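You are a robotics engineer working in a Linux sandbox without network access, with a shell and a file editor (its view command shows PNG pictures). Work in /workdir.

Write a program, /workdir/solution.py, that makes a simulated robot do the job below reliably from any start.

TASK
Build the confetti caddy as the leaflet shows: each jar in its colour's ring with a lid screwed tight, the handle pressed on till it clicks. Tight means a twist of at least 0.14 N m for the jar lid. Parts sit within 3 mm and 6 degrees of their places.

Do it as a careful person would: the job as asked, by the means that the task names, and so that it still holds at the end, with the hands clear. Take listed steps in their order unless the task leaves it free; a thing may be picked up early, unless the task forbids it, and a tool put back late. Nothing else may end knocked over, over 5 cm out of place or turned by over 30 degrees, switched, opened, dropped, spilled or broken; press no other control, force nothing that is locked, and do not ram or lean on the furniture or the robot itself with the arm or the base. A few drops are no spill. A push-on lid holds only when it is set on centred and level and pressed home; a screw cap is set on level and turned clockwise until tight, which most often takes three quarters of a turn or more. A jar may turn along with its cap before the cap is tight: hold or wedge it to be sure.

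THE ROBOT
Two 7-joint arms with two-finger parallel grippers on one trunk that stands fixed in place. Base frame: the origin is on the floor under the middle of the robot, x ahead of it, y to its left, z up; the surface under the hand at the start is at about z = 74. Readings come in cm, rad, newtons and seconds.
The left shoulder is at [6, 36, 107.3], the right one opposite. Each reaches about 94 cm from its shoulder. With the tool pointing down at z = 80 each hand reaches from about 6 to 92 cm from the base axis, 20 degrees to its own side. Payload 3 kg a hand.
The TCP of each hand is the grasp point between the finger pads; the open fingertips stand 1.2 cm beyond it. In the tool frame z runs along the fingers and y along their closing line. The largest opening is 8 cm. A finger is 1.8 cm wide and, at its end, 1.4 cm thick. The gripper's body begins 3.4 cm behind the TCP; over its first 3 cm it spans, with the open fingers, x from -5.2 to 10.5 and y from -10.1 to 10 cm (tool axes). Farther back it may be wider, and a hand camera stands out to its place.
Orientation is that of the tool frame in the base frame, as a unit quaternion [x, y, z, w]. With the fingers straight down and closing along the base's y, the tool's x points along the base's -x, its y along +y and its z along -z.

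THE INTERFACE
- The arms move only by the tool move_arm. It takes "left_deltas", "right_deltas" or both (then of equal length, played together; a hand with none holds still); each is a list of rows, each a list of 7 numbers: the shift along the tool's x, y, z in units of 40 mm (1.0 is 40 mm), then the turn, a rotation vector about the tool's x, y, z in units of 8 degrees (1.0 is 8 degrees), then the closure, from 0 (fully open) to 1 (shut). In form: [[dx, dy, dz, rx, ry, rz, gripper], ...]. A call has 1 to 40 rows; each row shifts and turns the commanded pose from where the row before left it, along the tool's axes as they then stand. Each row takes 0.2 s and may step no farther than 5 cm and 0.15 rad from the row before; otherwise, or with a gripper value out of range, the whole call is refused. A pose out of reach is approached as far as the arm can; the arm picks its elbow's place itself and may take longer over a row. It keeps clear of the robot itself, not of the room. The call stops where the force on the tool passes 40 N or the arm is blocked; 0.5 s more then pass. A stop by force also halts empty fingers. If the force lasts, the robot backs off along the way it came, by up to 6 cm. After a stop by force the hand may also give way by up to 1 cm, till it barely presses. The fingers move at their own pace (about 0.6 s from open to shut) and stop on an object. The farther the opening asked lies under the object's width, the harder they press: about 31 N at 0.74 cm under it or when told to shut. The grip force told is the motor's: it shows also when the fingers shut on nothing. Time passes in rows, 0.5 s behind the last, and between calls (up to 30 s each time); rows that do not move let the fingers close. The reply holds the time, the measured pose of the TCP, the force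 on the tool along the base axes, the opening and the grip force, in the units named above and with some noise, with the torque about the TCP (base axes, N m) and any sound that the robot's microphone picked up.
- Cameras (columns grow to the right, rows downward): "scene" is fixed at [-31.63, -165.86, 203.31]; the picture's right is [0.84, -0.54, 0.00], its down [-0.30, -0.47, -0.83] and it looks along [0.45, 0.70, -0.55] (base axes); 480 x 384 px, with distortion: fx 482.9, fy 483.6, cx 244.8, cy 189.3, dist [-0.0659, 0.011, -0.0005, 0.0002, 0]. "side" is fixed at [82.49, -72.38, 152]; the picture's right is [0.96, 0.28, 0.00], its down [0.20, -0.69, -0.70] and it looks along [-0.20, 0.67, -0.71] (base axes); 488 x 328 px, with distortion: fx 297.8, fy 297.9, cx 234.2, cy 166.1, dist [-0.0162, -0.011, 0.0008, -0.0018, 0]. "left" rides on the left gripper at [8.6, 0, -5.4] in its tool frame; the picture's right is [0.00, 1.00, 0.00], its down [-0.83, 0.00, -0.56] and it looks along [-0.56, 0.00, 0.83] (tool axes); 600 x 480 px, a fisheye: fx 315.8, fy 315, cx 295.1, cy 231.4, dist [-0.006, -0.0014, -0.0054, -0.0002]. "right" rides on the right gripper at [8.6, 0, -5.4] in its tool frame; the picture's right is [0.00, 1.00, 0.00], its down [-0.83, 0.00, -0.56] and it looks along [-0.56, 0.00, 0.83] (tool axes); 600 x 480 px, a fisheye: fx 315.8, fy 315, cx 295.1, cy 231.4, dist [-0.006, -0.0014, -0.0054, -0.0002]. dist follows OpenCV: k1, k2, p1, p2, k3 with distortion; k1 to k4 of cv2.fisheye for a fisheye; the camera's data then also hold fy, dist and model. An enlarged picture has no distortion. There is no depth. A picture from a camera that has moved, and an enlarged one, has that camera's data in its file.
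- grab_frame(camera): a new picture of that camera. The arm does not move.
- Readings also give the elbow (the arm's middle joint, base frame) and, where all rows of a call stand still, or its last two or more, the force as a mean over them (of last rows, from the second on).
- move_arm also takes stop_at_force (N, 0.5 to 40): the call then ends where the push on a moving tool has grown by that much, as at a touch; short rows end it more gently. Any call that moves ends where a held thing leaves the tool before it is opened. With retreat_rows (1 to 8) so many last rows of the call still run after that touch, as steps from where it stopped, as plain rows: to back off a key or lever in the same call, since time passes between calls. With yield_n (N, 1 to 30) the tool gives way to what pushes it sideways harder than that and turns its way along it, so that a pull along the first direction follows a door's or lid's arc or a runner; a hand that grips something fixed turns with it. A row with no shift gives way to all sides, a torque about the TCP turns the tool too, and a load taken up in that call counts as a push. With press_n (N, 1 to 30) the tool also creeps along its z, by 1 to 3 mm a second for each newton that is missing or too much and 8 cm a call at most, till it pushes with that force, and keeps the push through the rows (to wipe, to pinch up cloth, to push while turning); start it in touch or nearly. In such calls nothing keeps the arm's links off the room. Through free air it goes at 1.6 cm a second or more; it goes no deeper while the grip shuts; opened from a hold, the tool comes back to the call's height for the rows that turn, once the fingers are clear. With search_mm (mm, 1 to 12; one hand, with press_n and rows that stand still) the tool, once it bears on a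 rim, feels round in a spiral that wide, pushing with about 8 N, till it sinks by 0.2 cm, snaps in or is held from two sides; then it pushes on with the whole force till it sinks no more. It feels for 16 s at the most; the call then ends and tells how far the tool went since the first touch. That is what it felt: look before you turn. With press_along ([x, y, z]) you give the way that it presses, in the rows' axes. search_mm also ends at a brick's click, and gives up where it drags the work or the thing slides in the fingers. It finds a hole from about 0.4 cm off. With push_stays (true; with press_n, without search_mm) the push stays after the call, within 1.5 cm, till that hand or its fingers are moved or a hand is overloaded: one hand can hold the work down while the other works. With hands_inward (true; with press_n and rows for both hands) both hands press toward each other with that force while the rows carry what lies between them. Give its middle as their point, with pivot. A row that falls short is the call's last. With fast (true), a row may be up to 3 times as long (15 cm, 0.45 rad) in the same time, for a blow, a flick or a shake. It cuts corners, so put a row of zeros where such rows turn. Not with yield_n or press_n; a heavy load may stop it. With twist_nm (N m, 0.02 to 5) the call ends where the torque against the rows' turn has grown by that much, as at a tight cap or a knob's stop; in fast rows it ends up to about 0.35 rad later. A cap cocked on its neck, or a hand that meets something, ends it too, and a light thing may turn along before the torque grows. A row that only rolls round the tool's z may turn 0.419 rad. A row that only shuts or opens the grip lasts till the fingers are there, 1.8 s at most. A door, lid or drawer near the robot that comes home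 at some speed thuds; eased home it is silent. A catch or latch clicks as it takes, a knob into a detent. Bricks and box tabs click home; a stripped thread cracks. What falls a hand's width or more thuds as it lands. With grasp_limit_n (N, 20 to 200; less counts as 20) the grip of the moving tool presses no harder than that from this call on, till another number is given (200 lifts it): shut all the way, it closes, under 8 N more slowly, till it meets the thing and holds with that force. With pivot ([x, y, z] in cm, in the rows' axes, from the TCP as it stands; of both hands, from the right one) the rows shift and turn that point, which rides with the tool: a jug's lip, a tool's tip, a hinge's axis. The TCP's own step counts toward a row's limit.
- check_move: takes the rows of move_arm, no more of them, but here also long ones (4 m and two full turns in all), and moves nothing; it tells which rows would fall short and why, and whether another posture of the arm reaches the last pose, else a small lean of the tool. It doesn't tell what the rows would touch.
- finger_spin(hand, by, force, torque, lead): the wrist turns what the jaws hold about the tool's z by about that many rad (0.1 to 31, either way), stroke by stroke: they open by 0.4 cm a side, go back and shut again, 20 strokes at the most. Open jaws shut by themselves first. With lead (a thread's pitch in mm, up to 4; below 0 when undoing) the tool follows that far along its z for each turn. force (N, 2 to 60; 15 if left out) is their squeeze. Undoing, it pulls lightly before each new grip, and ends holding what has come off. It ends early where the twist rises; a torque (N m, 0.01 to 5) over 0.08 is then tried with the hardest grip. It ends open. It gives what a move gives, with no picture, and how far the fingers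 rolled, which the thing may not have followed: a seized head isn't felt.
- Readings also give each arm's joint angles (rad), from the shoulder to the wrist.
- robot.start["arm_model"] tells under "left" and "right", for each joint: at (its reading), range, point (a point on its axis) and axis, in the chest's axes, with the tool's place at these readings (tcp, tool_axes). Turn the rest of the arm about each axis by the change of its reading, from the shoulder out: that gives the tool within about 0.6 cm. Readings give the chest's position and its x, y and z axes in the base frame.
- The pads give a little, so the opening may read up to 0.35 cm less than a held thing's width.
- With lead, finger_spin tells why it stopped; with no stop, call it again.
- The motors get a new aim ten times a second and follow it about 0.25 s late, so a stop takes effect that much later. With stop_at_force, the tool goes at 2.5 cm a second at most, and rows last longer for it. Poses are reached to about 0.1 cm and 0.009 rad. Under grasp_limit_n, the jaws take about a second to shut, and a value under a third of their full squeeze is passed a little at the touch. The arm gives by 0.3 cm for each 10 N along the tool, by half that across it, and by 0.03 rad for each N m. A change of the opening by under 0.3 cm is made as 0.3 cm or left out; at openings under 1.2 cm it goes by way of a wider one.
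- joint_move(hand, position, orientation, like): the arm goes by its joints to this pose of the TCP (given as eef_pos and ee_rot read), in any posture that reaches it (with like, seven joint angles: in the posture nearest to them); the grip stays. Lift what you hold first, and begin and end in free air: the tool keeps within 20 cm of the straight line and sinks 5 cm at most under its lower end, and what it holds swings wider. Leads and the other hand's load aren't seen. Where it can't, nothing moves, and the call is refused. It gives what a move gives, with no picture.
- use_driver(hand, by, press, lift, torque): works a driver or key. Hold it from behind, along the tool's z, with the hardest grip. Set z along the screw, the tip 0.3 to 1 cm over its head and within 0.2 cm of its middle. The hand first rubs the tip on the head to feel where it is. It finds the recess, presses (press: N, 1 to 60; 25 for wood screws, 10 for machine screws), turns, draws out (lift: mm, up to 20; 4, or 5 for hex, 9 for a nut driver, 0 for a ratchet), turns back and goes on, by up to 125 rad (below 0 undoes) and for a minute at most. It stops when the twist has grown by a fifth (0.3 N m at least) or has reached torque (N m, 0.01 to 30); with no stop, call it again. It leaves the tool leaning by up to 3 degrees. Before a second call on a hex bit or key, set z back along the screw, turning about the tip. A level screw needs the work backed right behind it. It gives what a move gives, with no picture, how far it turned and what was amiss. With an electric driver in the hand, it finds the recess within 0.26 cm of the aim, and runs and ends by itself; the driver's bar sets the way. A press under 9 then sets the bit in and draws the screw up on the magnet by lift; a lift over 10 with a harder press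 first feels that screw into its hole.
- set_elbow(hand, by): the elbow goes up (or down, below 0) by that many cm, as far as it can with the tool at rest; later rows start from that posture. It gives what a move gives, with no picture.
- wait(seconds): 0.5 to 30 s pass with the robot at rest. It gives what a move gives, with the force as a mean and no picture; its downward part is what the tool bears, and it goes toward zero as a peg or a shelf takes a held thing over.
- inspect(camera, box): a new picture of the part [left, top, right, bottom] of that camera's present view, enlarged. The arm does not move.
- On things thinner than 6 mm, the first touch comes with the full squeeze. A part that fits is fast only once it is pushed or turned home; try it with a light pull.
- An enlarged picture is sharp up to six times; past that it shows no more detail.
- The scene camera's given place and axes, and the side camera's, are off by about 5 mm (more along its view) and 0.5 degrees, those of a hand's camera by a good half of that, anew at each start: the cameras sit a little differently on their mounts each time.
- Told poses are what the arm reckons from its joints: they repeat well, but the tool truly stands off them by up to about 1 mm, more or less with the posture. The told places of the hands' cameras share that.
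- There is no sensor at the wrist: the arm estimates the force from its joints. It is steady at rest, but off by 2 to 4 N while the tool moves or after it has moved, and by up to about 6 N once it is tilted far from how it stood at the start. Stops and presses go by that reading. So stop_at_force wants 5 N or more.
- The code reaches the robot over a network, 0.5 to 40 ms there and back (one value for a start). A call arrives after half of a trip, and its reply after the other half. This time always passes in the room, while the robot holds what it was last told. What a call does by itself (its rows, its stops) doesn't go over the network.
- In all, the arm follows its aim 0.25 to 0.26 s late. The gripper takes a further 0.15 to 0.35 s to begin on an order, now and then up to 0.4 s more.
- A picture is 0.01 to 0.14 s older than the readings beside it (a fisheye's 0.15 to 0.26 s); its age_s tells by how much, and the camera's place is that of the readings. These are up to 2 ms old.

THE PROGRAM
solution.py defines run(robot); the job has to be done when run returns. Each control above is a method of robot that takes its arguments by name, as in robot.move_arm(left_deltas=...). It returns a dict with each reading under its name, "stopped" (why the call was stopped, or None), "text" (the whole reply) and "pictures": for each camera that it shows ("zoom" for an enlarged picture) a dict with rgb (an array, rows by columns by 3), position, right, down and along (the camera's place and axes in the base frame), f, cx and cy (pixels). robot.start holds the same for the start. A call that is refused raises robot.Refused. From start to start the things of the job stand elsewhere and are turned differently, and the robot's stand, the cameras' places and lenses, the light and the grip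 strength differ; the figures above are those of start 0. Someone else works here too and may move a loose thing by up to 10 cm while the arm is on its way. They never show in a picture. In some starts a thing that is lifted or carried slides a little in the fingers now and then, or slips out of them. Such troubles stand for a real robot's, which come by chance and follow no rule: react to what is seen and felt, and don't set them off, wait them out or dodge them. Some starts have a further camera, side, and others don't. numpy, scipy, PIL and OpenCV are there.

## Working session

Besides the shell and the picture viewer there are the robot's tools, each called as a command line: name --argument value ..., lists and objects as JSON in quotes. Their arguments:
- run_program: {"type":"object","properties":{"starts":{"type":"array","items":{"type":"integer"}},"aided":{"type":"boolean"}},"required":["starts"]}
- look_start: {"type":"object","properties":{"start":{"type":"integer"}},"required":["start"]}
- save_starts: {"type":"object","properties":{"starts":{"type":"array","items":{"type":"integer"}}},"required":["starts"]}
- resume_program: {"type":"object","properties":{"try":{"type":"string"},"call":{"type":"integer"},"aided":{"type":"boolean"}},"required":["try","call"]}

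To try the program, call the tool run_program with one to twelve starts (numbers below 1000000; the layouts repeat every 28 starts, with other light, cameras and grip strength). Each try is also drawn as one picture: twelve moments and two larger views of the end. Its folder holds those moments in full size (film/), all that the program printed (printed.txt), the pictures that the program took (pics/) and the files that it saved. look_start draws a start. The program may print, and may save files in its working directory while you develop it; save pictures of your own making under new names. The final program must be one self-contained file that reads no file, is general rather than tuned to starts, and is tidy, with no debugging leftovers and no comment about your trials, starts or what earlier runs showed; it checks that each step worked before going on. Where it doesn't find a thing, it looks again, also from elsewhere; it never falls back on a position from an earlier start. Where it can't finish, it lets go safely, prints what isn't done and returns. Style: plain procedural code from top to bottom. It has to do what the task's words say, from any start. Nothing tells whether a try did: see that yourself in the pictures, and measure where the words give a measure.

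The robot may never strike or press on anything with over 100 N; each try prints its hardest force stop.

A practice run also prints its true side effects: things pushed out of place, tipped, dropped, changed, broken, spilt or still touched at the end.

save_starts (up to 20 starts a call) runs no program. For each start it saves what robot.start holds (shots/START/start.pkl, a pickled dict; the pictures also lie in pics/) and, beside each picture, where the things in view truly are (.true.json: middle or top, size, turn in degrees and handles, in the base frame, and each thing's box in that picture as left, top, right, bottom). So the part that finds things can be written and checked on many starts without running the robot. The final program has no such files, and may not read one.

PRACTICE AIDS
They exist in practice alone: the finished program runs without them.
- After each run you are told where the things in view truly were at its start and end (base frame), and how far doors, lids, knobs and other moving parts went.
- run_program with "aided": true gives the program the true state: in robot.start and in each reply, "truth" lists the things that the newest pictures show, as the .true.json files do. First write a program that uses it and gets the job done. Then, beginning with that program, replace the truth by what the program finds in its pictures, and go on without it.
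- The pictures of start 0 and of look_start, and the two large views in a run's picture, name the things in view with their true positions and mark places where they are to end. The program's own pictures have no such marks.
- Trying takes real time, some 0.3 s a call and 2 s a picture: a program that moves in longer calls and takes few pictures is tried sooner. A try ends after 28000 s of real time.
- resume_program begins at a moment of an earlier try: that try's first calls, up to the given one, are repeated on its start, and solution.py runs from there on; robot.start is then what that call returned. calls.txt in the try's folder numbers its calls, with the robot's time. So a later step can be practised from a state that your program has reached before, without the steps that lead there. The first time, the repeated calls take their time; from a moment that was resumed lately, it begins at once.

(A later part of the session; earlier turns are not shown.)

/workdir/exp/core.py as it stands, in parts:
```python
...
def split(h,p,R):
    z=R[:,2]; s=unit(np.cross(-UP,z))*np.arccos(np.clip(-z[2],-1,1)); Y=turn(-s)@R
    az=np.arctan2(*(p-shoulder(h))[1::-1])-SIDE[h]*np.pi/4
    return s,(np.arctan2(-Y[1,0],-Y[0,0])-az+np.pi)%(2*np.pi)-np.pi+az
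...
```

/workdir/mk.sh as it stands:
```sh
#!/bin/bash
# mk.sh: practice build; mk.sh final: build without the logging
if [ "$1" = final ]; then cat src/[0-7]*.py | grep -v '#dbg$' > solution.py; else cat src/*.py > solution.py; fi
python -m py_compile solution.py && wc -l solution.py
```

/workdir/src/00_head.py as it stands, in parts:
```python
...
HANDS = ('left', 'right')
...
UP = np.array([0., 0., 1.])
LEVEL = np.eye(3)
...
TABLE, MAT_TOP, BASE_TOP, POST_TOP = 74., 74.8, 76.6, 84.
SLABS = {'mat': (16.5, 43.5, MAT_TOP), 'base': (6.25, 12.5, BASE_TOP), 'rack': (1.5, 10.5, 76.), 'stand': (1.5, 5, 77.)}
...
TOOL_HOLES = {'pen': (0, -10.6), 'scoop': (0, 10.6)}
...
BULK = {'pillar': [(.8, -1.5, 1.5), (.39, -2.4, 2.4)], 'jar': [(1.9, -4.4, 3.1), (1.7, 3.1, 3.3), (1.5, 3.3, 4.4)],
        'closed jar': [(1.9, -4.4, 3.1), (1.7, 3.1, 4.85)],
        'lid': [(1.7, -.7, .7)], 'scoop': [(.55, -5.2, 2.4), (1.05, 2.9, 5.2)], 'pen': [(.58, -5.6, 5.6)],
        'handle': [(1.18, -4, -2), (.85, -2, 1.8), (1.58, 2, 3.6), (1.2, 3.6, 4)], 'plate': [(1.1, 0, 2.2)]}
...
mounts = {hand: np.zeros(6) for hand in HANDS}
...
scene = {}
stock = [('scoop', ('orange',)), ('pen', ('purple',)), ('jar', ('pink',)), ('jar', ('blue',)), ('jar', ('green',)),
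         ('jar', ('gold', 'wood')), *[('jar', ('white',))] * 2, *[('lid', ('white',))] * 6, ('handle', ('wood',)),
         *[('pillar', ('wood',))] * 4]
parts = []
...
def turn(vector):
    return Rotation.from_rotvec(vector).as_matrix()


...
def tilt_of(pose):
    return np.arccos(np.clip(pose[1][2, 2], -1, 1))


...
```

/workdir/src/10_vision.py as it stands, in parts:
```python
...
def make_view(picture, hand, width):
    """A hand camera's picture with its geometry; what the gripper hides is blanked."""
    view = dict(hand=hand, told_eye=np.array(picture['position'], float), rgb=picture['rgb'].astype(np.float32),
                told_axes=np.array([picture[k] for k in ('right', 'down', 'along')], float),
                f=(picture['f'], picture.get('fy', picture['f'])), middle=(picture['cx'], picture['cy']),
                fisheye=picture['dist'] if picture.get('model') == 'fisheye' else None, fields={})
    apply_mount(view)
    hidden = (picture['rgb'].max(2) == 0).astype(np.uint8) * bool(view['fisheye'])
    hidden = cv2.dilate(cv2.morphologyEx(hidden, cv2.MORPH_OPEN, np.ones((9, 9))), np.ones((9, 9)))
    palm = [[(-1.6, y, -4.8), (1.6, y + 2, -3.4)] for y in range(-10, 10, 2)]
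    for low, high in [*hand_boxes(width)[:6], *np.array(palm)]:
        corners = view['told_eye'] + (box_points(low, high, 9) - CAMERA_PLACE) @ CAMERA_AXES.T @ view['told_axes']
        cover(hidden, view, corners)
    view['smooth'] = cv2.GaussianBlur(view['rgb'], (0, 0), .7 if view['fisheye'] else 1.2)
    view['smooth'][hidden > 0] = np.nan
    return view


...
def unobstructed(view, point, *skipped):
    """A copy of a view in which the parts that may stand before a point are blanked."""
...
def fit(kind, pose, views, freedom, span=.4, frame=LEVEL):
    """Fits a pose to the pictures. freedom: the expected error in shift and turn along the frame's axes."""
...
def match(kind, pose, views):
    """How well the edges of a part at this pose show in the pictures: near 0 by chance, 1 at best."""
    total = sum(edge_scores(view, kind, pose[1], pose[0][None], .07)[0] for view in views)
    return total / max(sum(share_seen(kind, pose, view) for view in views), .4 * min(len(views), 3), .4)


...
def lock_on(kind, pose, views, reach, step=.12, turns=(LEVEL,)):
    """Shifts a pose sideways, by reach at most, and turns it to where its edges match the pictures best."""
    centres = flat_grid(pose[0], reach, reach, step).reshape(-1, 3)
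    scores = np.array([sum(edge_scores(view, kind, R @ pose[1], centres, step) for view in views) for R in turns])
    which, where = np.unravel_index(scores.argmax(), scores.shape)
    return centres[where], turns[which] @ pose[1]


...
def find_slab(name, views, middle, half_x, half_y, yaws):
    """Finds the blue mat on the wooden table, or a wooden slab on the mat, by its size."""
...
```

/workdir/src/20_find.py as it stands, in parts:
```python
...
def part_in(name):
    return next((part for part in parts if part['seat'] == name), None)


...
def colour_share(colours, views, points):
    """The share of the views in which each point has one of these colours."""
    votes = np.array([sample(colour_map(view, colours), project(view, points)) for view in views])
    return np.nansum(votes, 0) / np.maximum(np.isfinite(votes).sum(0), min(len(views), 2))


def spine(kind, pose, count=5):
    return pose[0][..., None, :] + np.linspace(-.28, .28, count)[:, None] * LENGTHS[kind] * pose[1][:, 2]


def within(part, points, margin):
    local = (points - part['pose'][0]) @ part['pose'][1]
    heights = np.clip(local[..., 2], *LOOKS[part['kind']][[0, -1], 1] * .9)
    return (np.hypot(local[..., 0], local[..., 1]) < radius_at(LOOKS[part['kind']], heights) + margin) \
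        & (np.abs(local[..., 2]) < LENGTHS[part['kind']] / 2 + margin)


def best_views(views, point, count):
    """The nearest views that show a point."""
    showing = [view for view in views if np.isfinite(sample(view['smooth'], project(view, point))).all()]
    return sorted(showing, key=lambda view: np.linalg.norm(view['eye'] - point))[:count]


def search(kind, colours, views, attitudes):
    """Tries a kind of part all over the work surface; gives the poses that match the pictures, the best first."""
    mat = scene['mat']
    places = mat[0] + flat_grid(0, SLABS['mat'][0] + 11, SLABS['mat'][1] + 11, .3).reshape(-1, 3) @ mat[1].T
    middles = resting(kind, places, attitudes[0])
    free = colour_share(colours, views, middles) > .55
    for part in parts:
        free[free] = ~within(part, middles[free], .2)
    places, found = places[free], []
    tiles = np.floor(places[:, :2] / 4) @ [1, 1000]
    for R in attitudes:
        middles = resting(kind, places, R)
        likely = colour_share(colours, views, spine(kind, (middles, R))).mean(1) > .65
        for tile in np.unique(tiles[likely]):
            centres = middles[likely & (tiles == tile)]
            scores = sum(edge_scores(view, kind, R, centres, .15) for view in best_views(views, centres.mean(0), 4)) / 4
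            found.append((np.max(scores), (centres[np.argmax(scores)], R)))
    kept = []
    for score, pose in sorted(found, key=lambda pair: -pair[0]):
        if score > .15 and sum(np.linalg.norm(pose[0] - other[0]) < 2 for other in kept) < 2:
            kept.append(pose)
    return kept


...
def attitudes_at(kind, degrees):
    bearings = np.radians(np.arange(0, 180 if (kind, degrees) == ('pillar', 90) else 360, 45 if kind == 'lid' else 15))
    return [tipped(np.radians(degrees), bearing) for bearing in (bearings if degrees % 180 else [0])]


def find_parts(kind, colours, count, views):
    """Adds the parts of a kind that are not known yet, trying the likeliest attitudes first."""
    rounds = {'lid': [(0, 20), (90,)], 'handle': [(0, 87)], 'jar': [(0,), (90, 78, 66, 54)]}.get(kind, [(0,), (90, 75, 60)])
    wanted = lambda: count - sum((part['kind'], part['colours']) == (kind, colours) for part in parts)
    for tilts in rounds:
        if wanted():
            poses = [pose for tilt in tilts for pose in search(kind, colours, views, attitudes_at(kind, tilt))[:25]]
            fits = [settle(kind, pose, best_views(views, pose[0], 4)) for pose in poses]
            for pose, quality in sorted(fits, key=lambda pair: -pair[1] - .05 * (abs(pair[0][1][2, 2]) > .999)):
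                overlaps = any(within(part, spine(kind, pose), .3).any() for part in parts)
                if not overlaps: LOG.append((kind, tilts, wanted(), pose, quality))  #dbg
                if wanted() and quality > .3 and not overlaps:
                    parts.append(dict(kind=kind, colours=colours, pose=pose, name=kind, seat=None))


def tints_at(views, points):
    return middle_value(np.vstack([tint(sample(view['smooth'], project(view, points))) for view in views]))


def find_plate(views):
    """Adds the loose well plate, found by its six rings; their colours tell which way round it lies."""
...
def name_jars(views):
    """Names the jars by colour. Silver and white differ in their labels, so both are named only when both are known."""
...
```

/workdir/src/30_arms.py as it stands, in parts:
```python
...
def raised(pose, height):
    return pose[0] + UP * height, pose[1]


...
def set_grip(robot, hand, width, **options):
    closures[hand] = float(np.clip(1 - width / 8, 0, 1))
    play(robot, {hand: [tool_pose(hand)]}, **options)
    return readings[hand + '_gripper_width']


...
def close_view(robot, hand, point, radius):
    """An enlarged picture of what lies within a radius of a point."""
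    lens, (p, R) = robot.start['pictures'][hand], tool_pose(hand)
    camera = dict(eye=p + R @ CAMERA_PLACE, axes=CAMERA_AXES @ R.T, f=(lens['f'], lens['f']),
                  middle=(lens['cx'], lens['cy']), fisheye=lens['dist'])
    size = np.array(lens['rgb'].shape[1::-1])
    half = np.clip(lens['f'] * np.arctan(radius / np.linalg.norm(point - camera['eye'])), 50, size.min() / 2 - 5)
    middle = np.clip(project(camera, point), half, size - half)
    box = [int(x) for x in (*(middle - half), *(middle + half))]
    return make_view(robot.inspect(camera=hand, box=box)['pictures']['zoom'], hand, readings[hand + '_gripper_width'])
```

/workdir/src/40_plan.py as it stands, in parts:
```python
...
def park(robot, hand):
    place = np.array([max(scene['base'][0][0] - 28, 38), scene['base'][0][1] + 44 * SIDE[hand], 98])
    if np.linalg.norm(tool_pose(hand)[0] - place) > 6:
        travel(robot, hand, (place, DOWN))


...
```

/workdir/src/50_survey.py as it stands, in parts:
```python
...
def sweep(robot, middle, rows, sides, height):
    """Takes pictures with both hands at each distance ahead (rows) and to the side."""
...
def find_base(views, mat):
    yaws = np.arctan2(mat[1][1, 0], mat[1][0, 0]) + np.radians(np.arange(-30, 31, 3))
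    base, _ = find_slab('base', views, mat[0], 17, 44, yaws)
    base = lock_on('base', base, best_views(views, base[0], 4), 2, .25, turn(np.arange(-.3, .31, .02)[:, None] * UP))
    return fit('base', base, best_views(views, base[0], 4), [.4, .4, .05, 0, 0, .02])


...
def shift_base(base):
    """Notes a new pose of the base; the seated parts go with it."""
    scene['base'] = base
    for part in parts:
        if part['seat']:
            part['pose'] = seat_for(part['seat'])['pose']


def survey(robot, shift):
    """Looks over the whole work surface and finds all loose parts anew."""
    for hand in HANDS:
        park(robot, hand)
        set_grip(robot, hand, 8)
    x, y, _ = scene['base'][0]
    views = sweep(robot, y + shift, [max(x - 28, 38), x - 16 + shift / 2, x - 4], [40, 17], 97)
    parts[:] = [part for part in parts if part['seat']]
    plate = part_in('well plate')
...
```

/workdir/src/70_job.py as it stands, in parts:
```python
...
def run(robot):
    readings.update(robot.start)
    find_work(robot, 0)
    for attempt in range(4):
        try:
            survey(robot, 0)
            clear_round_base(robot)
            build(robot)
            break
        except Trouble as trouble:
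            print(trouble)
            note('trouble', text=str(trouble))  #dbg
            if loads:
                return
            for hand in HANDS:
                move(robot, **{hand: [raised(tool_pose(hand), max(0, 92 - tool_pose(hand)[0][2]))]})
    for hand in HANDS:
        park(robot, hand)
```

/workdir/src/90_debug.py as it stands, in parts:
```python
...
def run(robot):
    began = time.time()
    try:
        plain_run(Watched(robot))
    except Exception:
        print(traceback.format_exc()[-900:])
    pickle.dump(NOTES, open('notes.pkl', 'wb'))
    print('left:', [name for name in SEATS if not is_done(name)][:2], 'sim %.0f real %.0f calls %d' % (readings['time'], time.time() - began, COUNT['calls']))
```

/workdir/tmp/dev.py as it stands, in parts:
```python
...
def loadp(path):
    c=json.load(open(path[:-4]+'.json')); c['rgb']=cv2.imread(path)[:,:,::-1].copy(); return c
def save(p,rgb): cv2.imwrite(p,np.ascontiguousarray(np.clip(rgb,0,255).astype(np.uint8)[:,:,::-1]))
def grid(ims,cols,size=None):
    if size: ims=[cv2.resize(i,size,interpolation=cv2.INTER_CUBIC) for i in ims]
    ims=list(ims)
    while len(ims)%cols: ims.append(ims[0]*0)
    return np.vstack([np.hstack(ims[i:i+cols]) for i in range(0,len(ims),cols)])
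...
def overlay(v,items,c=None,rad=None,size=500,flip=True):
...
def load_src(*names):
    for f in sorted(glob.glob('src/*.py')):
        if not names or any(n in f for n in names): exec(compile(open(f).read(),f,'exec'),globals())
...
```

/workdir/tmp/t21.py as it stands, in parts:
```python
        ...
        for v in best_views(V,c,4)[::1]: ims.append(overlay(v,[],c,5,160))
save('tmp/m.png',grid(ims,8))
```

run_program --starts '[0,13,5,7]' --aided true

```text
start 0: the program ran to its end; ended at 2 s after 2 calls; force stops 0; side effects: none; picture: runs/019_start0/film.png
truly, at the start (base frame, cm): wooden pillar middle [65.9, 38.8, 77.5], turned -90.0 degrees; wooden pillar middle [65.9, 33.6, 77.5], turned -90.0 degrees; wooden pillar middle [70.0, 27.2, 77.2], turned -11.0 degrees; wooden pillar middle [55.7, 28.5, 77.2], turned -165.0 degrees; well plate middle [79.4, 30.0, 77.4], turned -90.0 degrees; white confetti jar middle [85.3, -27.4, 79.2], turned 1.0 degrees; gold confetti jar middle [64.4, -23.0, 79.2], turned 134.0 degrees; silver confetti jar middle [81.9, -34.4, 79.2], turned 155.0 degrees; pink confetti jar middle [74.0, -40.2, 79.2], turned 82.0 degrees; blue confetti jar middle [73.7, -22.8, 79.2], turned -34.0 degrees; green confetti jar middle [74.0, -31.9, 79.2], turned -22.0 degrees; confetti scoop middle [58.6, 32.5, 80.0], turned -90.0 degrees; picker pen middle [58.6, 38.5, 80.4], turned -90.0 degrees; jar lid middle [52.0, -22.9, 74.7], turned -107.0 degrees; jar lid middle [60.4, -29.8, 75.5], turned -172.0 degrees; jar lid middle [58.6, -36.9, 75.5], turned 90.0 degrees
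truly, at the end (base frame, cm): wooden pillar middle [65.9, 38.8, 77.5], turned -90.0 degrees; wooden pillar middle [65.9, 33.6, 77.5], turned -90.0 degrees; wooden pillar middle [70.0, 27.2, 77.2], turned -11.0 degrees; wooden pillar middle [55.7, 28.5, 77.2], turned -165.0 degrees; well plate middle [79.4, 30.0, 77.4], turned -90.0 degrees; white confetti jar middle [85.3, -27.4, 79.2], turned 1.0 degrees; gold confetti jar middle [64.4, -23.0, 79.2], turned 134.0 degrees; silver confetti jar middle [81.9, -34.4, 79.2], turned 155.0 degrees; pink confetti jar middle [74.0, -40.2, 79.2], turned 82.0 degrees; blue confetti jar middle [73.7, -22.8, 79.2], turned -34.0 degrees; green confetti jar middle [74.0, -31.9, 79.2], turned -22.0 degrees; confetti scoop middle [58.6, 32.5, 80.0], turned -90.0 degrees; picker pen middle [58.6, 38.5, 80.4], turned -90.0 degrees; jar lid middle [52.0, -22.9, 74.7], turned -107.0 degrees; jar lid middle [60.4, -29.8, 75.5], turned -172.0 degrees; jar lid middle [58.6, -36.9, 75.5], turned 90.0 degrees
l last):
  File "solution.py", line 1337, in run
    plain_run(Watched(robot))
    ~~~~~~~~~^^^^^^^^^^^^^^^^
  File "solution.py", line 1281, in run
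    find_work(robot, 0)
    ~~~~~~~~~^^^^^^^^^^
  File "solution.py", line 918, in find_work
    views = sweep(robot, shift, [44, 56], [17], 105)
  File "solution.py", line 905, in sweep
    views += [wide_view(robot, hand) for hand in HANDS]
              ~~~~~~~~~^^^^^^^^^^^^^
  File "solution.py", line 687, in wide_view
    return make_view(robot.grab_frame(camera=hand)['pictures'][hand], hand, readings[hand + '_gripper_width'])
  File "solution.py", line 155, in make_view
    hidden = (picture['rgb'].max(2) == 0).astype(np.uint8) * bool(view['fisheye'])
                                                             ~~~~^^^^^^^^^^^^^^^^^
ValueError: The truth value of an array with more than one element is ambiguous. Use a.any() or a.all()

left: ['pillar 1', 'pillar 2'] sim 2 real 2 calls 2

start 13: the program ran to its end; ended at 2 s after 2 calls; force stops 0; side effects: none; picture: runs/019_start13/film.png
truly, at the start (base frame, cm): wooden pillar middle [55.9, 48.8, 77.5], turned -90.0 degrees; wooden pillar middle [55.9, 43.6, 77.5], turned -90.0 degrees; wooden pillar middle [55.9, 38.4, 77.5], turned -90.0 degrees; wooden pillar middle [46.6, 18.7, 77.2], turned -58.0 degrees; well plate middle [69.4, 40.0, 77.4], turned -90.0 degrees; white confetti jar middle [53.9, -12.8, 79.2], turned 132.0 degrees; gold confetti jar middle [74.3, -12.1, 79.2], turned -114.0 degrees; silver confetti jar middle [72.6, -26.9, 79.2], turned 0.0 degrees; pink confetti jar middle [64.4, -26.9, 79.2], turned 0.0 degrees; blue confetti jar middle [75.8, -5.1, 79.2], turned 131.0 degrees; green confetti jar middle [67.1, -18.7, 79.2], turned 2.0 degrees; confetti scoop middle [48.6, 42.5, 80.0], turned -90.0 degrees; picker pen middle [48.6, 48.5, 80.4], turned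 -90.0 degrees; jar lid middle [46.9, -8.3, 75.5], turned 170.0 degrees; jar lid middle [48.6, -18.7, 75.5], turned 90.0 degrees; jar lid middle [61.3, -19.8, 75.5], turned 22.0 degrees
truly, at the end (base frame, cm): wooden pillar middle [55.9, 48.8, 77.5], turned -90.0 degrees; wooden pillar middle [55.9, 43.6, 77.5], turned -90.0 degrees; wooden pillar middle [55.9, 38.4, 77.5], turned -90.0 degrees; wooden pillar middle [46.6, 18.7, 77.2], turned -58.0 degrees; well plate middle [69.4, 40.0, 77.4], turned -90.0 degrees; white confetti jar middle [53.9, -12.8, 79.2], turned 132.0 degrees; gold confetti jar middle [74.3, -12.1, 79.2], turned -114.0 degrees; silver confetti jar middle [72.6, -26.9, 79.2], turned 0.0 degrees; pink confetti jar middle [64.4, -26.9, 79.2], turned 0.0 degrees; blue confetti jar middle [75.8, -5.1, 79.2], turned 131.0 degrees; green confetti jar middle [67.1, -18.7, 79.2], turned 2.0 degrees; confetti scoop middle [48.6, 42.5, 80.0], turned -90.0 degrees; picker pen middle [48.6, 48.5, 80.4], turned -90.0 degrees; jar lid middle [46.9, -8.3, 75.5], turned 170.0 degrees; jar lid middle [48.6, -18.7, 75.5], turned 90.0 degrees; jar lid middle [61.3, -19.8, 75.5], turned 22.0 degrees
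l last):
  File "solution.py", line 1337, in run
    plain_run(Watched(robot))
    ~~~~~~~~~^^^^^^^^^^^^^^^^
  File "solution.py", line 1281, in run
    find_work(robot, 0)
    ~~~~~~~~~^^^^^^^^^^
  File "solution.py", line 918, in find_work
    views = sweep(robot, shift, [44, 56], [17], 105)
  File "solution.py", line 905, in sweep
    views += [wide_view(robot, hand) for hand in HANDS]
              ~~~~~~~~~^^^^^^^^^^^^^
  File "solution.py", line 687, in wide_view
    return make_view(robot.grab_frame(camera=hand)['pictures'][hand], hand, readings[hand + '_gripper_width'])
  File "solution.py", line 155, in make_view
    hidden = (picture['rgb'].max(2) == 0).astype(np.uint8) * bool(view['fisheye'])
                                                             ~~~~^^^^^^^^^^^^^^^^^
ValueError: The truth value of an array with more than one element is ambiguous. Use a.any() or a.all()

left: ['pillar 1', 'pillar 2'] sim 2 real 3 calls 2

start 5: the program ran to its end; ended at 2 s after 2 calls; force stops 0; side effects: none; picture: runs/019_start5/film.png
truly, at the start (base frame, cm): wooden pillar middle [67.8, 33.4, 77.2], turned 65.0 degrees; wooden pillar middle [70.9, 38.6, 77.5], turned -90.0 degrees; wooden pillar middle [75.3, 32.2, 77.2], turned 20.0 degrees; wooden pillar middle [61.8, -0.6, 77.2], turned 16.0 degrees; well plate middle [84.4, 35.0, 77.4], turned -90.0 degrees; white confetti jar middle [88.9, -21.9, 79.2], turned -43.0 degrees; gold confetti jar middle [83.6, -15.4, 79.2], turned -171.0 degrees; silver confetti jar middle [87.5, -33.2, 79.2], turned -25.0 degrees; pink confetti jar middle [77.1, -35.3, 79.2], turned 90.0 degrees; blue confetti jar middle [88.9, -8.5, 79.2], turned 157.0 degrees; green confetti jar middle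 [79.4, -25.7, 79.2], turned 57.0 degrees; confetti scoop middle [63.6, 37.5, 80.0], turned -90.0 degrees; picker pen middle [63.6, 43.5, 80.4], turned -90.0 degrees; jar lid middle [66.0, -8.7, 75.5], turned -28.0 degrees; jar lid middle [63.6, -23.7, 75.5], turned 90.0 degrees; jar lid middle [63.6, -31.9, 75.5], turned 90.0 degrees
truly, at the end (base frame, cm): wooden pillar middle [67.8, 33.4, 77.2], turned 65.0 degrees; wooden pillar middle [70.9, 38.6, 77.5], turned -90.0 degrees; wooden pillar middle [75.3, 32.2, 77.2], turned 20.0 degrees; wooden pillar middle [61.8, -0.6, 77.2], turned 16.0 degrees; well plate middle [84.4, 35.0, 77.4], turned -90.0 degrees; white confetti jar middle [88.9, -21.9, 79.2], turned -43.0 degrees; gold confetti jar middle [83.6, -15.4, 79.2], turned -171.0 degrees; silver confetti jar middle [87.5, -33.2, 79.2], turned -25.0 degrees; pink confetti jar middle [77.1, -35.3, 79.2], turned 90.0 degrees; blue confetti jar middle [88.9, -8.5, 79.2], turned 157.0 degrees; green confetti jar middle [79.4, -25.7, 79.2], turned 57.0 degrees; confetti scoop middle [63.6, 37.5, 80.0], turned -90.0 degrees; picker pen middle [63.6, 43.5, 80.4], turned -90.0 degrees; jar lid middle [66.0, -8.7, 75.5], turned -28.0 degrees; jar lid middle [63.6, -23.7, 75.5], turned 90.0 degrees; jar lid middle [63.6, -31.9, 75.5], turned 90.0 degrees
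l last):
  File "solution.py", line 1337, in run
    plain_run(Watched(robot))
    ~~~~~~~~~^^^^^^^^^^^^^^^^
  File "solution.py", line 1281, in run
    find_work(robot, 0)
    ~~~~~~~~~^^^^^^^^^^
  File "solution.py", line 918, in find_work
    views = sweep(robot, shift, [44, 56], [17], 105)
  File "solution.py", line 905, in sweep
    views += [wide_view(robot, hand) for hand in HANDS]
              ~~~~~~~~~^^^^^^^^^^^^^
  File "solution.py", line 687, in wide_view
    return make_view(robot.grab_frame(camera=hand)['pictures'][hand], hand, readings[hand + '_gripper_width'])
  File "solution.py", line 155, in make_view
    hidden = (picture['rgb'].max(2) == 0).astype(np.uint8) * bool(view['fisheye'])
                                                             ~~~~^^^^^^^^^^^^^^^^^
ValueError: The truth value of an array with more than one element is ambiguous. Use a.any() or a.all()

left: ['pillar 1', 'pillar 2'] sim 2 real 2 calls 2

start 7: the program ran to its end; ended at 2 s after 2 calls; force stops 0; side effects: none; picture: runs/019_start7/film.png
truly, at the start (base frame, cm): wooden pillar middle [60.9, 43.8, 77.5], turned -90.0 degrees; wooden pillar middle [60.9, 38.6, 77.5], turned -90.0 degrees; wooden pillar middle [60.9, 33.4, 77.5], turned -90.0 degrees; wooden pillar middle [81.0, 19.1, 77.2], turned 134.0 degrees; well plate middle [74.4, 35.0, 77.4], turned -90.0 degrees; white confetti jar middle [61.3, -11.9, 79.2], turned 105.0 degrees; gold confetti jar middle [73.5, -13.1, 79.2], turned -119.0 degrees; silver confetti jar middle [77.1, -32.8, 79.2], turned 180.0 degrees; pink confetti jar middle [70.4, -34.9, 79.2], turned 136.0 degrees; blue confetti jar middle [81.3, -10.7, 79.2], turned -39.0 degrees; green confetti jar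 middle [66.4, -25.0, 79.2], turned 101.0 degrees; confetti scoop middle [53.6, 37.5, 80.0], turned -90.0 degrees; picker pen middle [53.6, 43.5, 80.4], turned -90.0 degrees; jar lid middle [47.2, -13.3, 74.7], turned -87.0 degrees; jar lid middle [54.5, -26.7, 75.5], turned -153.0 degrees; jar lid middle [53.6, -31.9, 75.5], turned 90.0 degrees
truly, at the end (base frame, cm): wooden pillar middle [60.9, 43.8, 77.5], turned -90.0 degrees; wooden pillar middle [60.9, 38.6, 77.5], turned -90.0 degrees; wooden pillar middle [60.9, 33.4, 77.5], turned -90.0 degrees; wooden pillar middle [81.0, 19.1, 77.2], turned 134.0 degrees; well plate middle [74.4, 35.0, 77.4], turned -90.0 degrees; white confetti jar middle [61.3, -11.9, 79.2], turned 105.0 degrees; gold confetti jar middle [73.5, -13.1, 79.2], turned -119.0 degrees; silver confetti jar middle [77.1, -32.8, 79.2], turned 180.0 degrees; pink confetti jar middle [70.4, -34.9, 79.2], turned 136.0 degrees; blue confetti jar middle [81.3, -10.7, 79.2], turned -39.0 degrees; green confetti jar middle [66.4, -25.0, 79.2], turned 101.0 degrees; confetti scoop middle [53.6, 37.5, 80.0], turned -90.0 degrees; picker pen middle [53.6, 43.5, 80.4], turned -90.0 degrees; jar lid middle [47.2, -13.3, 74.7], turned -87.0 degrees; jar lid middle [54.5, -26.7, 75.5], turned -153.0 degrees; jar lid middle [53.6, -31.9, 75.5], turned 90.0 degrees
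l last):
  File "solution.py", line 1337, in run
    plain_run(Watched(robot))
    ~~~~~~~~~^^^^^^^^^^^^^^^^
  File "solution.py", line 1281, in run
    find_work(robot, 0)
    ~~~~~~~~~^^^^^^^^^^
  File "solution.py", line 918, in find_work
    views = sweep(robot, shift, [44, 56], [17], 105)
  File "solution.py", line 905, in sweep
    views += [wide_view(robot, hand) for hand in HANDS]
              ~~~~~~~~~^^^^^^^^^^^^^
  File "solution.py", line 687, in wide_view
    return make_view(robot.grab_frame(camera=hand)['pictures'][hand], hand, readings[hand + '_gripper_width'])
  File "solution.py", line 155, in make_view
    hidden = (picture['rgb'].max(2) == 0).astype(np.uint8) * bool(view['fisheye'])
                                                             ~~~~^^^^^^^^^^^^^^^^^
ValueError: The truth value of an array with more than one element is ambiguous. Use a.any() or a.all()

left: ['pillar 1', 'pillar 2'] sim 2 real 2 calls 2
```

```bash
cd /workdir && sed -i "s/fisheye=picture\['dist'\] if/fisheye=list(picture['dist']) if/" src/10_vision.py && sed -i "s/fisheye=lens\['dist'\])/fisheye=list(lens['dist']))/" src/30_arms.py && sed -i "s/fisheye=list(picture\['dist'\]) if/fisheye=picture['dist'].tolist() if/" src/10_vision.py && sed -i "s/fisheye=list(lens\['dist'\]))/fisheye=lens['dist'].tolist())/" src/30_arms.py && sed -i "s/c\['rgb'\]=cv2.imread/c['dist']=np.array(c.get('dist',[])); c['rgb']=cv2.imread/" tmp/dev.py && sed -i 's/print(traceback.format_exc()\[-900:\])/print(*[l for l in traceback.format_exc().splitlines() if "File" in l][-3:], traceback.format_exc().splitlines()[-1])/' src/90_debug.py && ./mk.sh
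python - <<'EOF'
import pickle
s=pickle.load(open('/workdir/shots/0/start.pkl','rb')); print({k:type(v).__name__ for k,v in s['pictures']['left'].items()}); print([k for k in s])
EOF
cat > tmp/notes.py <<'EOF'
import sys,pickle,numpy as np
from scipy.spatial.transform import Rotation
np.set_printoptions(precision=2,suppress=True,linewidth=200)
d=sys.argv[1]; lo,hi=(int(sys.argv[2]),int(sys.argv[3])) if len(sys.argv)>3 else (0,10**9); tags=sys.argv[4].split(',') if len(sys.argv)>4 else None
N=pickle.load(open('runs/%s/notes.pkl'%d,'rb'))
ang=lambda a,b: np.degrees(np.arccos(np.clip(a[:,2]@b[:,2],-1,1)))
desc=lambda R:'%d/%d'%(np.degrees(np.arccos(min(1,-R[2,2]))),np.degrees(np.arctan2(-R[1,0],-R[0,0])))
def tru(n,p):
    T=[np.array(c) for _,c in n.get('truth') or [] if c is not None]
    if not T: return ''
    c=min(T,key=lambda c:np.linalg.norm(c-p)); return ' err%s'%(p-c) if np.linalg.norm(p-c)<1.5 else ''
for n in N:
    t=n['tag']
    if not lo<=n['call']<=hi or (tags and t not in tags) or (not tags and t=='move' and not n['stopped']): continue
    if t=='move': s='%s %s %s'%({h:(n['tools'][h][0]-n['ends'][h][0]).round(2).tolist() for h in n['ends']},{k:v for k,v in n['options'].items() if k!='press_along'},(n['stopped'] or '')[:90])
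    elif t=='survey': s=str(n['scene']['base'][0])+' '+' '.join(p['name'][:6]+('*' if p['seat'] else '') for p in n['parts'])
    elif t=='way': w=n['way']; s='%s %s cost %.1f %s>%s to %s arc %d h%.1f'%(n['name'],w['hand'],w['cost'],desc(w['take']),desc(w['give']),w['stop'].get('name'),len(w['arc']),-w['grasp'][0]@w['grasp'][1][:,2])
    elif t in('refit','hold','mark','helper'): s='%s d%s %.1f° q%.2f seen%.2f pic%d%s'%(n['kind'],n['pose'][0]-n['before'][0],ang(n['pose'][1],n['before'][1]),n['quality'],n.get('seen',1),n['picture'],tru(n,n['pose'][0]))
    elif t=='neighbour': s='%s q%.2f'%(n['kind'],n['quality'])
    elif t in('touch','search'): s='%s left %.2f'%(n['name'],n['left'])
    elif t=='seated': s='%s d%s %.1f°%s'%(n['name'],n['pose'][0]-n['seat'][0],ang(n['pose'][1],n['seat'][1]),tru(n,n['seat'][0]))
    else: s=' '.join('%s=%s'%(k,np.round(v,2) if isinstance(v,float) else str(v)[:300]) for k,v in n.items() if k not in('tag','time','call','picture','truth'))
    print(n['call'],'%ds'%n['time'],t,s)
EOF
```

```text
1341 solution.py
{'position': 'ndarray', 'right': 'ndarray', 'down': 'ndarray', 'along': 'ndarray', 'f': 'float', 'cx': 'float', 'cy': 'float', 'fy': 'float', 'dist': 'ndarray', 'model': 'str', 'age_s': 'float', 'rgb': 'ndarray'}
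['stopped', 'text', 'time', 'left_eef_pos', 'left_ee_rot', 'left_ft_force', 'left_wrist_torque', 'left_gripper_width', 'left_grasp_force', 'left_joint angles', 'left_elbow', 'right_eef_pos', 'right_ee_rot', 'right_ft_force', 'right_wrist_torque', 'right_gripper_width', 'right_grasp_force', 'right_joint angles', 'right_elbow', 'chest position', 'chest axes', 'pictures', 'arm_model']
```

run_program --starts '[7]' --aided true

```text
start 7: the program ran to its end; ended at 53 s after 47 calls; force stops 0; side effects: none; picture: runs/020_start7/film.png
truly, at the start (base frame, cm): wooden pillar middle [60.9, 43.8, 77.5], turned -90.0 degrees; wooden pillar middle [60.9, 38.6, 77.5], turned -90.0 degrees; wooden pillar middle [60.9, 33.4, 77.5], turned -90.0 degrees; wooden pillar middle [81.0, 19.1, 77.2], turned 134.0 degrees; well plate middle [74.4, 35.0, 77.4], turned -90.0 degrees; white confetti jar middle [61.3, -11.9, 79.2], turned 105.0 degrees; gold confetti jar middle [73.5, -13.1, 79.2], turned -119.0 degrees; silver confetti jar middle [77.1, -32.8, 79.2], turned 180.0 degrees; pink confetti jar middle [70.4, -34.9, 79.2], turned 136.0 degrees; blue confetti jar middle [81.3, -10.7, 79.2], turned -39.0 degrees; green confetti jar middle [66.4, -25.0, 79.2], turned 101.0 degrees; confetti scoop middle [53.6, 37.5, 80.0], turned -90.0 degrees; picker pen middle [53.6, 43.5, 80.4], turned -90.0 degrees; jar lid middle [47.2, -13.3, 74.7], turned -87.0 degrees; jar lid middle [54.5, -26.7, 75.5], turned -153.0 degrees; jar lid middle [53.6, -31.9, 75.5], turned 90.0 degrees
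truly, at the end (base frame, cm): wooden pillar middle [60.9, 43.8, 77.5], turned -90.0 degrees; wooden pillar middle [60.9, 38.6, 77.5], turned -90.0 degrees; wooden pillar middle [60.9, 33.4, 77.5], turned -90.0 degrees; wooden pillar middle [81.0, 19.1, 77.2], turned 134.0 degrees; well plate middle [74.4, 35.0, 77.4], turned -90.0 degrees; white confetti jar middle [61.3, -11.9, 79.2], turned 105.0 degrees; gold confetti jar middle [73.5, -13.1, 79.2], turned -119.0 degrees; silver confetti jar middle [77.1, -32.8, 79.2], turned 180.0 degrees; pink confetti jar middle [70.4, -34.9, 79.2], turned 136.0 degrees; blue confetti jar middle [81.3, -10.7, 79.2], turned -39.0 degrees; green confetti jar middle [66.4, -25.0, 79.2], turned 101.0 degrees; confetti scoop middle [53.6, 37.5, 80.0], turned -90.0 degrees; picker pen middle [53.6, 43.5, 80.4], turned -90.0 degrees; jar lid middle [47.2, -13.3, 74.7], turned -87.0 degrees; jar lid middle [54.5, -26.7, 75.5], turned -153.0 degrees; jar lid middle [53.6, -31.9, 75.5], turned 90.0 degrees
  File "solution.py", line 534, in find_parts   File "solution.py", line 499, in search   File "solution.py", line 481, in within KeyError: 'plate'
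left: ['pillar 1', 'pillar 2'] sim 53 real 62 calls 47
```

```bash
cd /workdir && python - <<'EOF'
s=open('src/20_find.py').read()
old=s[s.index("def within("):s.index("def best_views")]
new='''def within(part, points, margin):
    x, y, z = np.moveaxis((points - part['pose'][0]) @ part['pose'][1], -1, 0)
    return np.any([(np.hypot(x, y) < radius + margin) & (low - margin < z) & (z < high + margin)
                   for radius, low, high in BULK[part['kind']]], 0)


'''
s=s.replace(old,new)
open('src/20_find.py','w').write(s)
EOF
./mk.sh
```

```text
1340 solution.py
```

run_program --starts '[7]' --aided true

```text
start 7: the program ran to its end; ended at 285 s after 191 calls; force stops 0; side effects: none; picture: runs/021_start7/film.png
truly, at the start (base frame, cm): wooden pillar middle [60.9, 43.8, 77.5], turned -90.0 degrees; wooden pillar middle [60.9, 38.6, 77.5], turned -90.0 degrees; wooden pillar middle [60.9, 33.4, 77.5], turned -90.0 degrees; wooden pillar middle [81.0, 19.1, 77.2], turned 134.0 degrees; well plate middle [74.4, 35.0, 77.4], turned -90.0 degrees; white confetti jar middle [61.3, -11.9, 79.2], turned 105.0 degrees; gold confetti jar middle [73.5, -13.1, 79.2], turned -119.0 degrees; silver confetti jar middle [77.1, -32.8, 79.2], turned 180.0 degrees; pink confetti jar middle [70.4, -34.9, 79.2], turned 136.0 degrees; blue confetti jar middle [81.3, -10.7, 79.2], turned -39.0 degrees; green confetti jar middle [66.4, -25.0, 79.2], turned 101.0 degrees; confetti scoop middle [53.6, 37.5, 80.0], turned -90.0 degrees; picker pen middle [53.6, 43.5, 80.4], turned -90.0 degrees; jar lid middle [47.2, -13.3, 74.7], turned -87.0 degrees; jar lid middle [54.5, -26.7, 75.5], turned -153.0 degrees; jar lid middle [53.6, -31.9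, 75.5], turned 90.0 degrees
truly, at the end (base frame, cm): wooden pillar middle [60.9, 43.8, 77.5], turned -90.0 degrees; wooden pillar middle [60.9, 38.6, 77.5], turned -90.0 degrees; wooden pillar middle [73.4, 15.4, 78.1], turned -29.0 degrees; wooden pillar middle [73.5, -4.2, 78.1], turned 105.0 degrees; well plate middle [74.4, 35.0, 77.4], turned -90.0 degrees; white confetti jar middle [61.3, -11.9, 79.2], turned 104.0 degrees; gold confetti jar middle [73.5, -13.1, 79.2], turned -119.0 degrees; silver confetti jar middle [77.1, -32.8, 79.2], turned 180.0 degrees; pink confetti jar middle [70.4, -34.9, 79.2], turned 136.0 degrees; blue confetti jar middle [81.3, -10.7, 79.2], turned -39.0 degrees; green confetti jar middle [66.4, -25.0, 79.2], turned 101.0 degrees; confetti scoop middle [53.6, 37.5, 80.0], turned -90.0 degrees; picker pen middle [53.6, 43.5, 80.4], turned -90.0 degrees; jar lid middle [47.2, -13.3, 74.7], turned -87.0 degrees; jar lid middle [54.5, -26.7, 75.5], turned -153.0 degrees; jar lid middle [53.6, -31.9, 75.5], turned 90.0 degrees
the fingers met something beside the pillar
the fingers met something beside the pillar
the fingers met something beside the pillar
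the fingers met something beside the pillar
left: ['pillar 3', 'pillar 4'] sim 285 real 389 calls 191
```

```bash
cd /workdir && python tmp/notes.py 021_start7 0 125; python - <<'EOF'
import pickle
N=pickle.load(open('/workdir/runs/021_start7/notes.pkl','rb'))
for n in N:
    if n['tag']=='move' and n['stopped']: print(n['call'],n['text'][:700]); break
EOF
sed -n 76,100p runs/021_start7/calls.txt | cut -c1-150
```

```text
47 53s survey [68.89  5.58 76.7 ] plate scoop pink j blue j green  gold j white  silver lid lid lid lid lid lid handle pillar pillar pillar pillar
47 53s way pillar left cost 1.7 15/0>15/-29 to pillar 1 arc 2 h1.1
52 78s refit pillar d[-0.17 -0.05  0.  ] 0.0° q0.64 seen1.00 pic30 err[-0.11  0.01  0.03]
54 79s refit pillar d[0.03 0.02 0.03] 0.0° q0.67 seen1.00 pic31 err[-0.08  0.04  0.06]
59 88s hold pillar d[ 0.01 -0.04  0.07] 0.3° q0.76 seen0.68 pic32 err[-0.07 -0.01  0.09]
61 91s hold pillar d[ 0.01  0.01 -0.  ] 0.1° q0.81 seen0.68 pic33 err[-0.04  0.04  0.09]
61 91s mark pin hole d[-0.01 -0.05  0.  ] 0.0° q0.97 seen1.00 pic33
63 95s move {'left': [-0.02, 0.04, 0.62]} {'stop_at_force': 7} stopped in row 13 (left hand): the force on the tool changed by as much as was asked; the 
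63 95s touch pillar 1 left 0.02
66 98s refit pillar d[ 0.15 -0.03  0.01] 0.2° q0.68 seen1.00 pic34 err[0.14 0.05 0.13]
66 98s seated pillar 1 d[ 0.12 -0.04  0.03] 0.0° err[0.02 0.1  0.1 ]
66 98s done name=pillar 1
66 98s way pillar left cost 0.3 0/-59>0/0 to pillar 2 arc 10 h1.1
69 103s neighbour plate q0.91
69 103s neighbour scoop q0.78
69 103s neighbour pillar q0.34
69 103s neighbour pillar q0.64
70 103s refit pillar d[-0.   -0.05  0.01] 0.0° q0.40 seen1.00 pic36 err[ 0.   -0.01  0.05]
72 105s refit pillar d[-0.02 -0.    0.01] 0.0° q0.52 seen1.00 pic37 err[-0.01 -0.01  0.06]
77 113s hold pillar d[-0.03 -0.01  0.04] 0.6° q0.74 seen0.69 pic38 err[-0.02  0.    0.06]
79 116s hold pillar d[-0.    0.02  0.04] 0.3° q0.90 seen0.67 pic39 err[ 0.01 -0.04  0.14]
79 116s mark pin hole d[ 0.04 -0.04  0.  ] 0.0° q0.97 seen1.00 pic39
81 121s move {'left': [0.05, 0.03, 0.62]} {'stop_at_force': 7} stopped in row 12 (left hand): the force on the tool changed by as much as was asked; the 
81 121s touch pillar 2 left 0.02
84 123s refit pillar d[ 0.02 -0.02  0.01] 0.3° q0.59 seen1.00 pic40 err[ 0.07 -0.04  0.13]
84 123s seated pillar 2 d[ 0.11 -0.03  0.03] 0.0° err[-0.04 -0.01  0.1 ]
84 123s done name=pillar 2
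84 123s way pillar left cost 0.2 7/-30>7/15 to pillar 3 arc 1 h1.1
87 128s neighbour scoop q0.82
87 128s neighbour pillar q0.52
88 128s refit pillar d[ 0.03 -0.04  0.01] 0.0° q0.59 seen1.00 pic42 err[0.01 0.01 0.09]
90 129s refit pillar d[-0.    0.02  0.01] 0.0° q0.59 seen1.00 pic43 err[0.   0.03 0.1 ]
92 133s move {'left': [0.04, 0.05, 1.15]} {'stop_at_force': 7} stopped in row 9 (left hand): the force on the tool changed by as much as was asked; the c
92 133s trouble text=the fingers met something beside the pillar
115 151s survey [68.89  5.58 76.7 ] pillar* pillar* plate scoop pink j blue j green  gold j white  silver lid lid lid lid lid lid handle pillar pillar
115 151s way pillar left cost 0.2 7/-30>7/15 to pillar 3 arc 1 h1.1
119 175s neighbour scoop q0.83
119 175s neighbour pillar q0.45
120 175s refit pillar d[ 0.05 -0.08  0.  ] 0.0° q0.57 seen1.00 pic57 err[0.01 0.02 0.07]
122 177s refit pillar d[-0.    0.01 -0.01] 0.0° q0.56 seen1.00 pic58 err[0.01 0.02 0.06]
124 180s move {'left': [0.04, -0.03, 1.13]} {'stop_at_force': 7} stopped in row 9 (left hand): the force on the tool changed by as much as was asked; the c
124 180s trouble text=the fingers met something beside the pillar
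63 time: 95.8
left_eef_pos: [73.36, -4.18, 79.22]
left_ee_rot: [0.253, 0.958, -0.031, 0.13]
left_ft_force: [2.9, 0.0, 1.3]
left_wrist_torque: [-0.1, 0.37, -0.15]
left_gripper_width: 1.5
left_grasp_force: 38.9
left_joint angles: [0.492, 1.0, 0.059, 1.335, -0.11, 0.539, 0.087]
left_elbow: [33.09, 20.9, 117.41]
right_eef_pos: [40.8, -38.37, 98.08]
right_ee_rot: [-0.001, 1.0, -0.004, 0.001]
right_ft_force: [-0.2, -0.2, 1.0]
right_wrist_torque: [-0.1, 0.04, 0.13]
right_gripper_width: 8.01
right_grasp_force: 0.1
right_joint angles: [0.831, -0.77, -0.939, 2.768, -0.724, 1.026, 0.482]
right_elbow: [-1.51, -54.08, 133.41]
left joints allow a turn about the tool's z of: [4.189, -2.443]
chest position: [0
76 113.7 s move_arm
77 113.7 s inspect
78 116.9 s move_arm
79 117.0 s inspect
80 118.4 s move_arm
81 121.3 s move_arm
82 122.5 s move_arm
83 123.6 s move_arm
84 123.6 s inspect
85 125.0 s move_arm
86 128.2 s move_arm
87 128.2 s grab_frame
88 128.4 s inspect
89 129.7 s move_arm
90 129.7 s inspect
91 130.8 s move_arm
92 133.1 s move_arm
93 134.7 s move_arm
94 135.6 s move_arm
95 138.8 s move_arm
96 140.3 s move_arm
97 141.1 s move_arm
98 142.2 s move_arm
99 142.2 s grab_frame
100 142.3 s grab_frame
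```

```bash
cd /workdir && ls runs/021_start7/pics | head -20 | tr '\n' ' '; cat >> tmp/dev.py <<'EOF'
def notes(d): return pickle.load(open('runs/%s/notes.pkl'%d,'rb'))
def pics(d): return [f for f in sorted(glob.glob('runs/%s/pics/*.png'%d)) if not os.path.basename(f).startswith('000_')]
def picture(d,i,hand=None,width=8):
    f=pics(d)[i-1]; return make_view(loadp(f),hand or ('left' if 'left' in f else 'right'),width)
def replay_survey(d,k=0):
    n=[n for n in notes(d) if n['tag']=='survey'][k]; scene.clear(); scene.update(n['scene']); mounts.update(n['mounts']); parts[:]=n['parts']
    return n,[picture(d,i) for i in range(n['picture']-11,n['picture']+1)]
LOG=[]
def note(*a,**k): pass
EOF
cat > tmp/t22.py <<'EOF'
exec(open('tmp/dev.py').read()); load_src('00','10','20')
n,V=replay_survey('021_start7'); c=np.array([53.6,43.5,80.4])
B=best_views(V,c,6)
print([float(round(match('pen',(c,LEVEL),[v]),2)) for v in B], colour_share(('purple',),V,spine('pen',(c,LEVEL))))
print([(tints_at([v],spine('pen',(c,LEVEL)))-scene['wood'][v['hand']]).round(2) for v in B])
find_parts('pen',('purple',),1,V); print(LOG)
save('tmp/m.png',grid([overlay(v,[],c,8,200) for v in B],6))
EOF
python tmp/t22.py
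```

```text
000_left.json 000_left.png 000_right.json 000_right.png 000_scene.json 000_scene.png 000_side.json 000_side.png 002_left.json 002_left.png 003_right.json 003_right.png 005_left.json 005_left.png 006_right.json 006_right.png 010_zoom.json 010_zoom.png 011_left.json 011_left.png [0.73, 0.69, 0.32, 0.51, 0.38, 0.39] [0.    0.5   0.833 0.833 0.667]
[array([0.2 , 0.67], dtype=float32), array([0.52, 0.99], dtype=float32), array([0.59, 1.2 ], dtype=float32), array([0.52, 1.13], dtype=float32), array([0.46, 1.04], dtype=float32), array([0.46, 1.12], dtype=float32)]
[]
```

View /workdir/tmp/m.png

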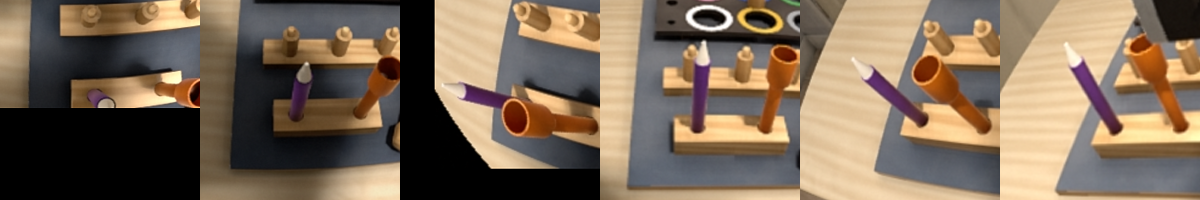

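```bash
cd /workdir && python - <<'EOF'
s=open('src/20_find.py').read()
s=s.replace("def search(kind, colours, views, attitudes):","def search(kind, colours, views, attitudes, share):")
s=s.replace("free = colour_share(colours, views, middles) > .55","free = colour_share(colours, views, middles) > share - .1")
s=s.replace(".mean(1) > .65",".mean(1) > share")
s=s.replace("""    for tilts in rounds:
        if wanted():
            poses = [pose for tilt in tilts for pose in search(kind, colours, views, attitudes_at(kind, tilt))[:25]]""","""    for tilts, share in itertools.product(rounds, (.65, .4)):
        if wanted():
            poses = [pose for tilt in tilts for pose in search(kind, colours, views, attitudes_at(kind, tilt), share)[:25]]""")
s=s.replace("if wanted() and quality > .3 and not overlaps:","if wanted() and quality > (.3 if share > .5 else .4) and not overlaps:")
open('src/20_find.py','w').write(s)
s=open('src/00_head.py').read()
s=s.replace("('pen', ('purple',))","('pen', ('purple', 'pink'))")
open('src/00_head.py','w').write(s)
s=open('src/50_survey.py').read()
old=s[s.index("def survey(robot, shift):"):]
new='''def find_fixtures(views):
    """Measures anew where the base, the mat and the pillars' rack lie."""
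    plate = part_in('well plate')
    if plate:
        near = [unobstructed(view, plate['pose'][0], plate) for view in best_views(views, plate['pose'][0], 4)]
        pose = fit('plate', lock_on('plate', plate['pose'], near, 2), near, [.2, .2, .02, 0, 0, .02], .3)
        base = raised(pose, BASE_TOP - pose[0][2])
    else:
        base = find_base(views, scene['mat'])
    if np.linalg.norm(base[0] - scene['base'][0]) > .25:
        shift_base(base)
    mat = lock_on('mat', scene['mat'], views, 2, .25, turn(np.arange(-.06, .061, .01)[:, None] * UP))
    scene['mat'] = mat = fit('mat', mat, views, [1, 1, 0, 0, 0, .01])
    yaws = np.arctan2(mat[1][1, 0], mat[1][0, 0]) + np.radians(np.arange(-6, 7, 3))
    scene['rack'], _ = find_slab('rack', views, mat[0], 14, 41, yaws)


def survey(robot):
    """Looks over the whole work surface and finds all loose parts anew; from further places, too, if some are missing."""
    for hand in HANDS:
        park(robot, hand)
        set_grip(robot, hand, 8)
    x, y, _ = scene['base'][0]
    parts[:], views = [part for part in parts if part['seat']], []
    for ahead, sides in (0, [40, 17]), (-4, [28, 46]), (2, [34, 14]):
        views += sweep(robot, y, [max(x - 28 + ahead, 38), x - 16 + ahead, x - 4 + ahead], sides, 97)
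        find_fixtures(views)
        if not any(part['kind'] == 'plate' for part in parts):
            find_plate(views)
        for kind, colours in dict.fromkeys(stock):
            find_parts(kind, colours, stock.count((kind, colours)), views)
        if len(parts) > len(stock):
            break
    name_jars(views)
    tools = [part['pose'][0] for part in parts if part['kind'] in TOOL_HOLES and not part['seat'] and tilt_of(part['pose']) < .2]
    if len(tools) == 2 and np.linalg.norm(tools[0] - tools[1]) < 7:
        yaw = np.arctan2(*(tools[0] - tools[1])[1::-1]) + np.pi / 2
        scene['stand'] = np.append(np.mean(tools, 0)[:2], SLABS['stand'][2]), turn(UP * yaw)
    note('survey', scene=scene, parts=parts, mounts=mounts, views=len(views))  #dbg
'''
s=s.replace(old,new)
open('src/50_survey.py','w').write(s)
s=open('src/70_job.py').read()
s=s.replace("survey(robot, 0)","survey(robot)")
open('src/70_job.py','w').write(s)
EOF
sed -i "s/range(n\['picture'\]-11,/range(n['picture']-n.get('views',12)+1,/" tmp/dev.py
sed -i "s/find_parts('pen',('purple',),1,V); print(LOG)/find_parts('pen',('purple','pink'),1,V); print([(l[3][0],l[4]) for l in LOG])/" tmp/t22.py; python tmp/t22.py | tail -1; ./mk.sh
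```

```text
[(array([53.547, 43.501, 80.488]), np.float64(0.5776785612106323))]
1348 solution.py
```

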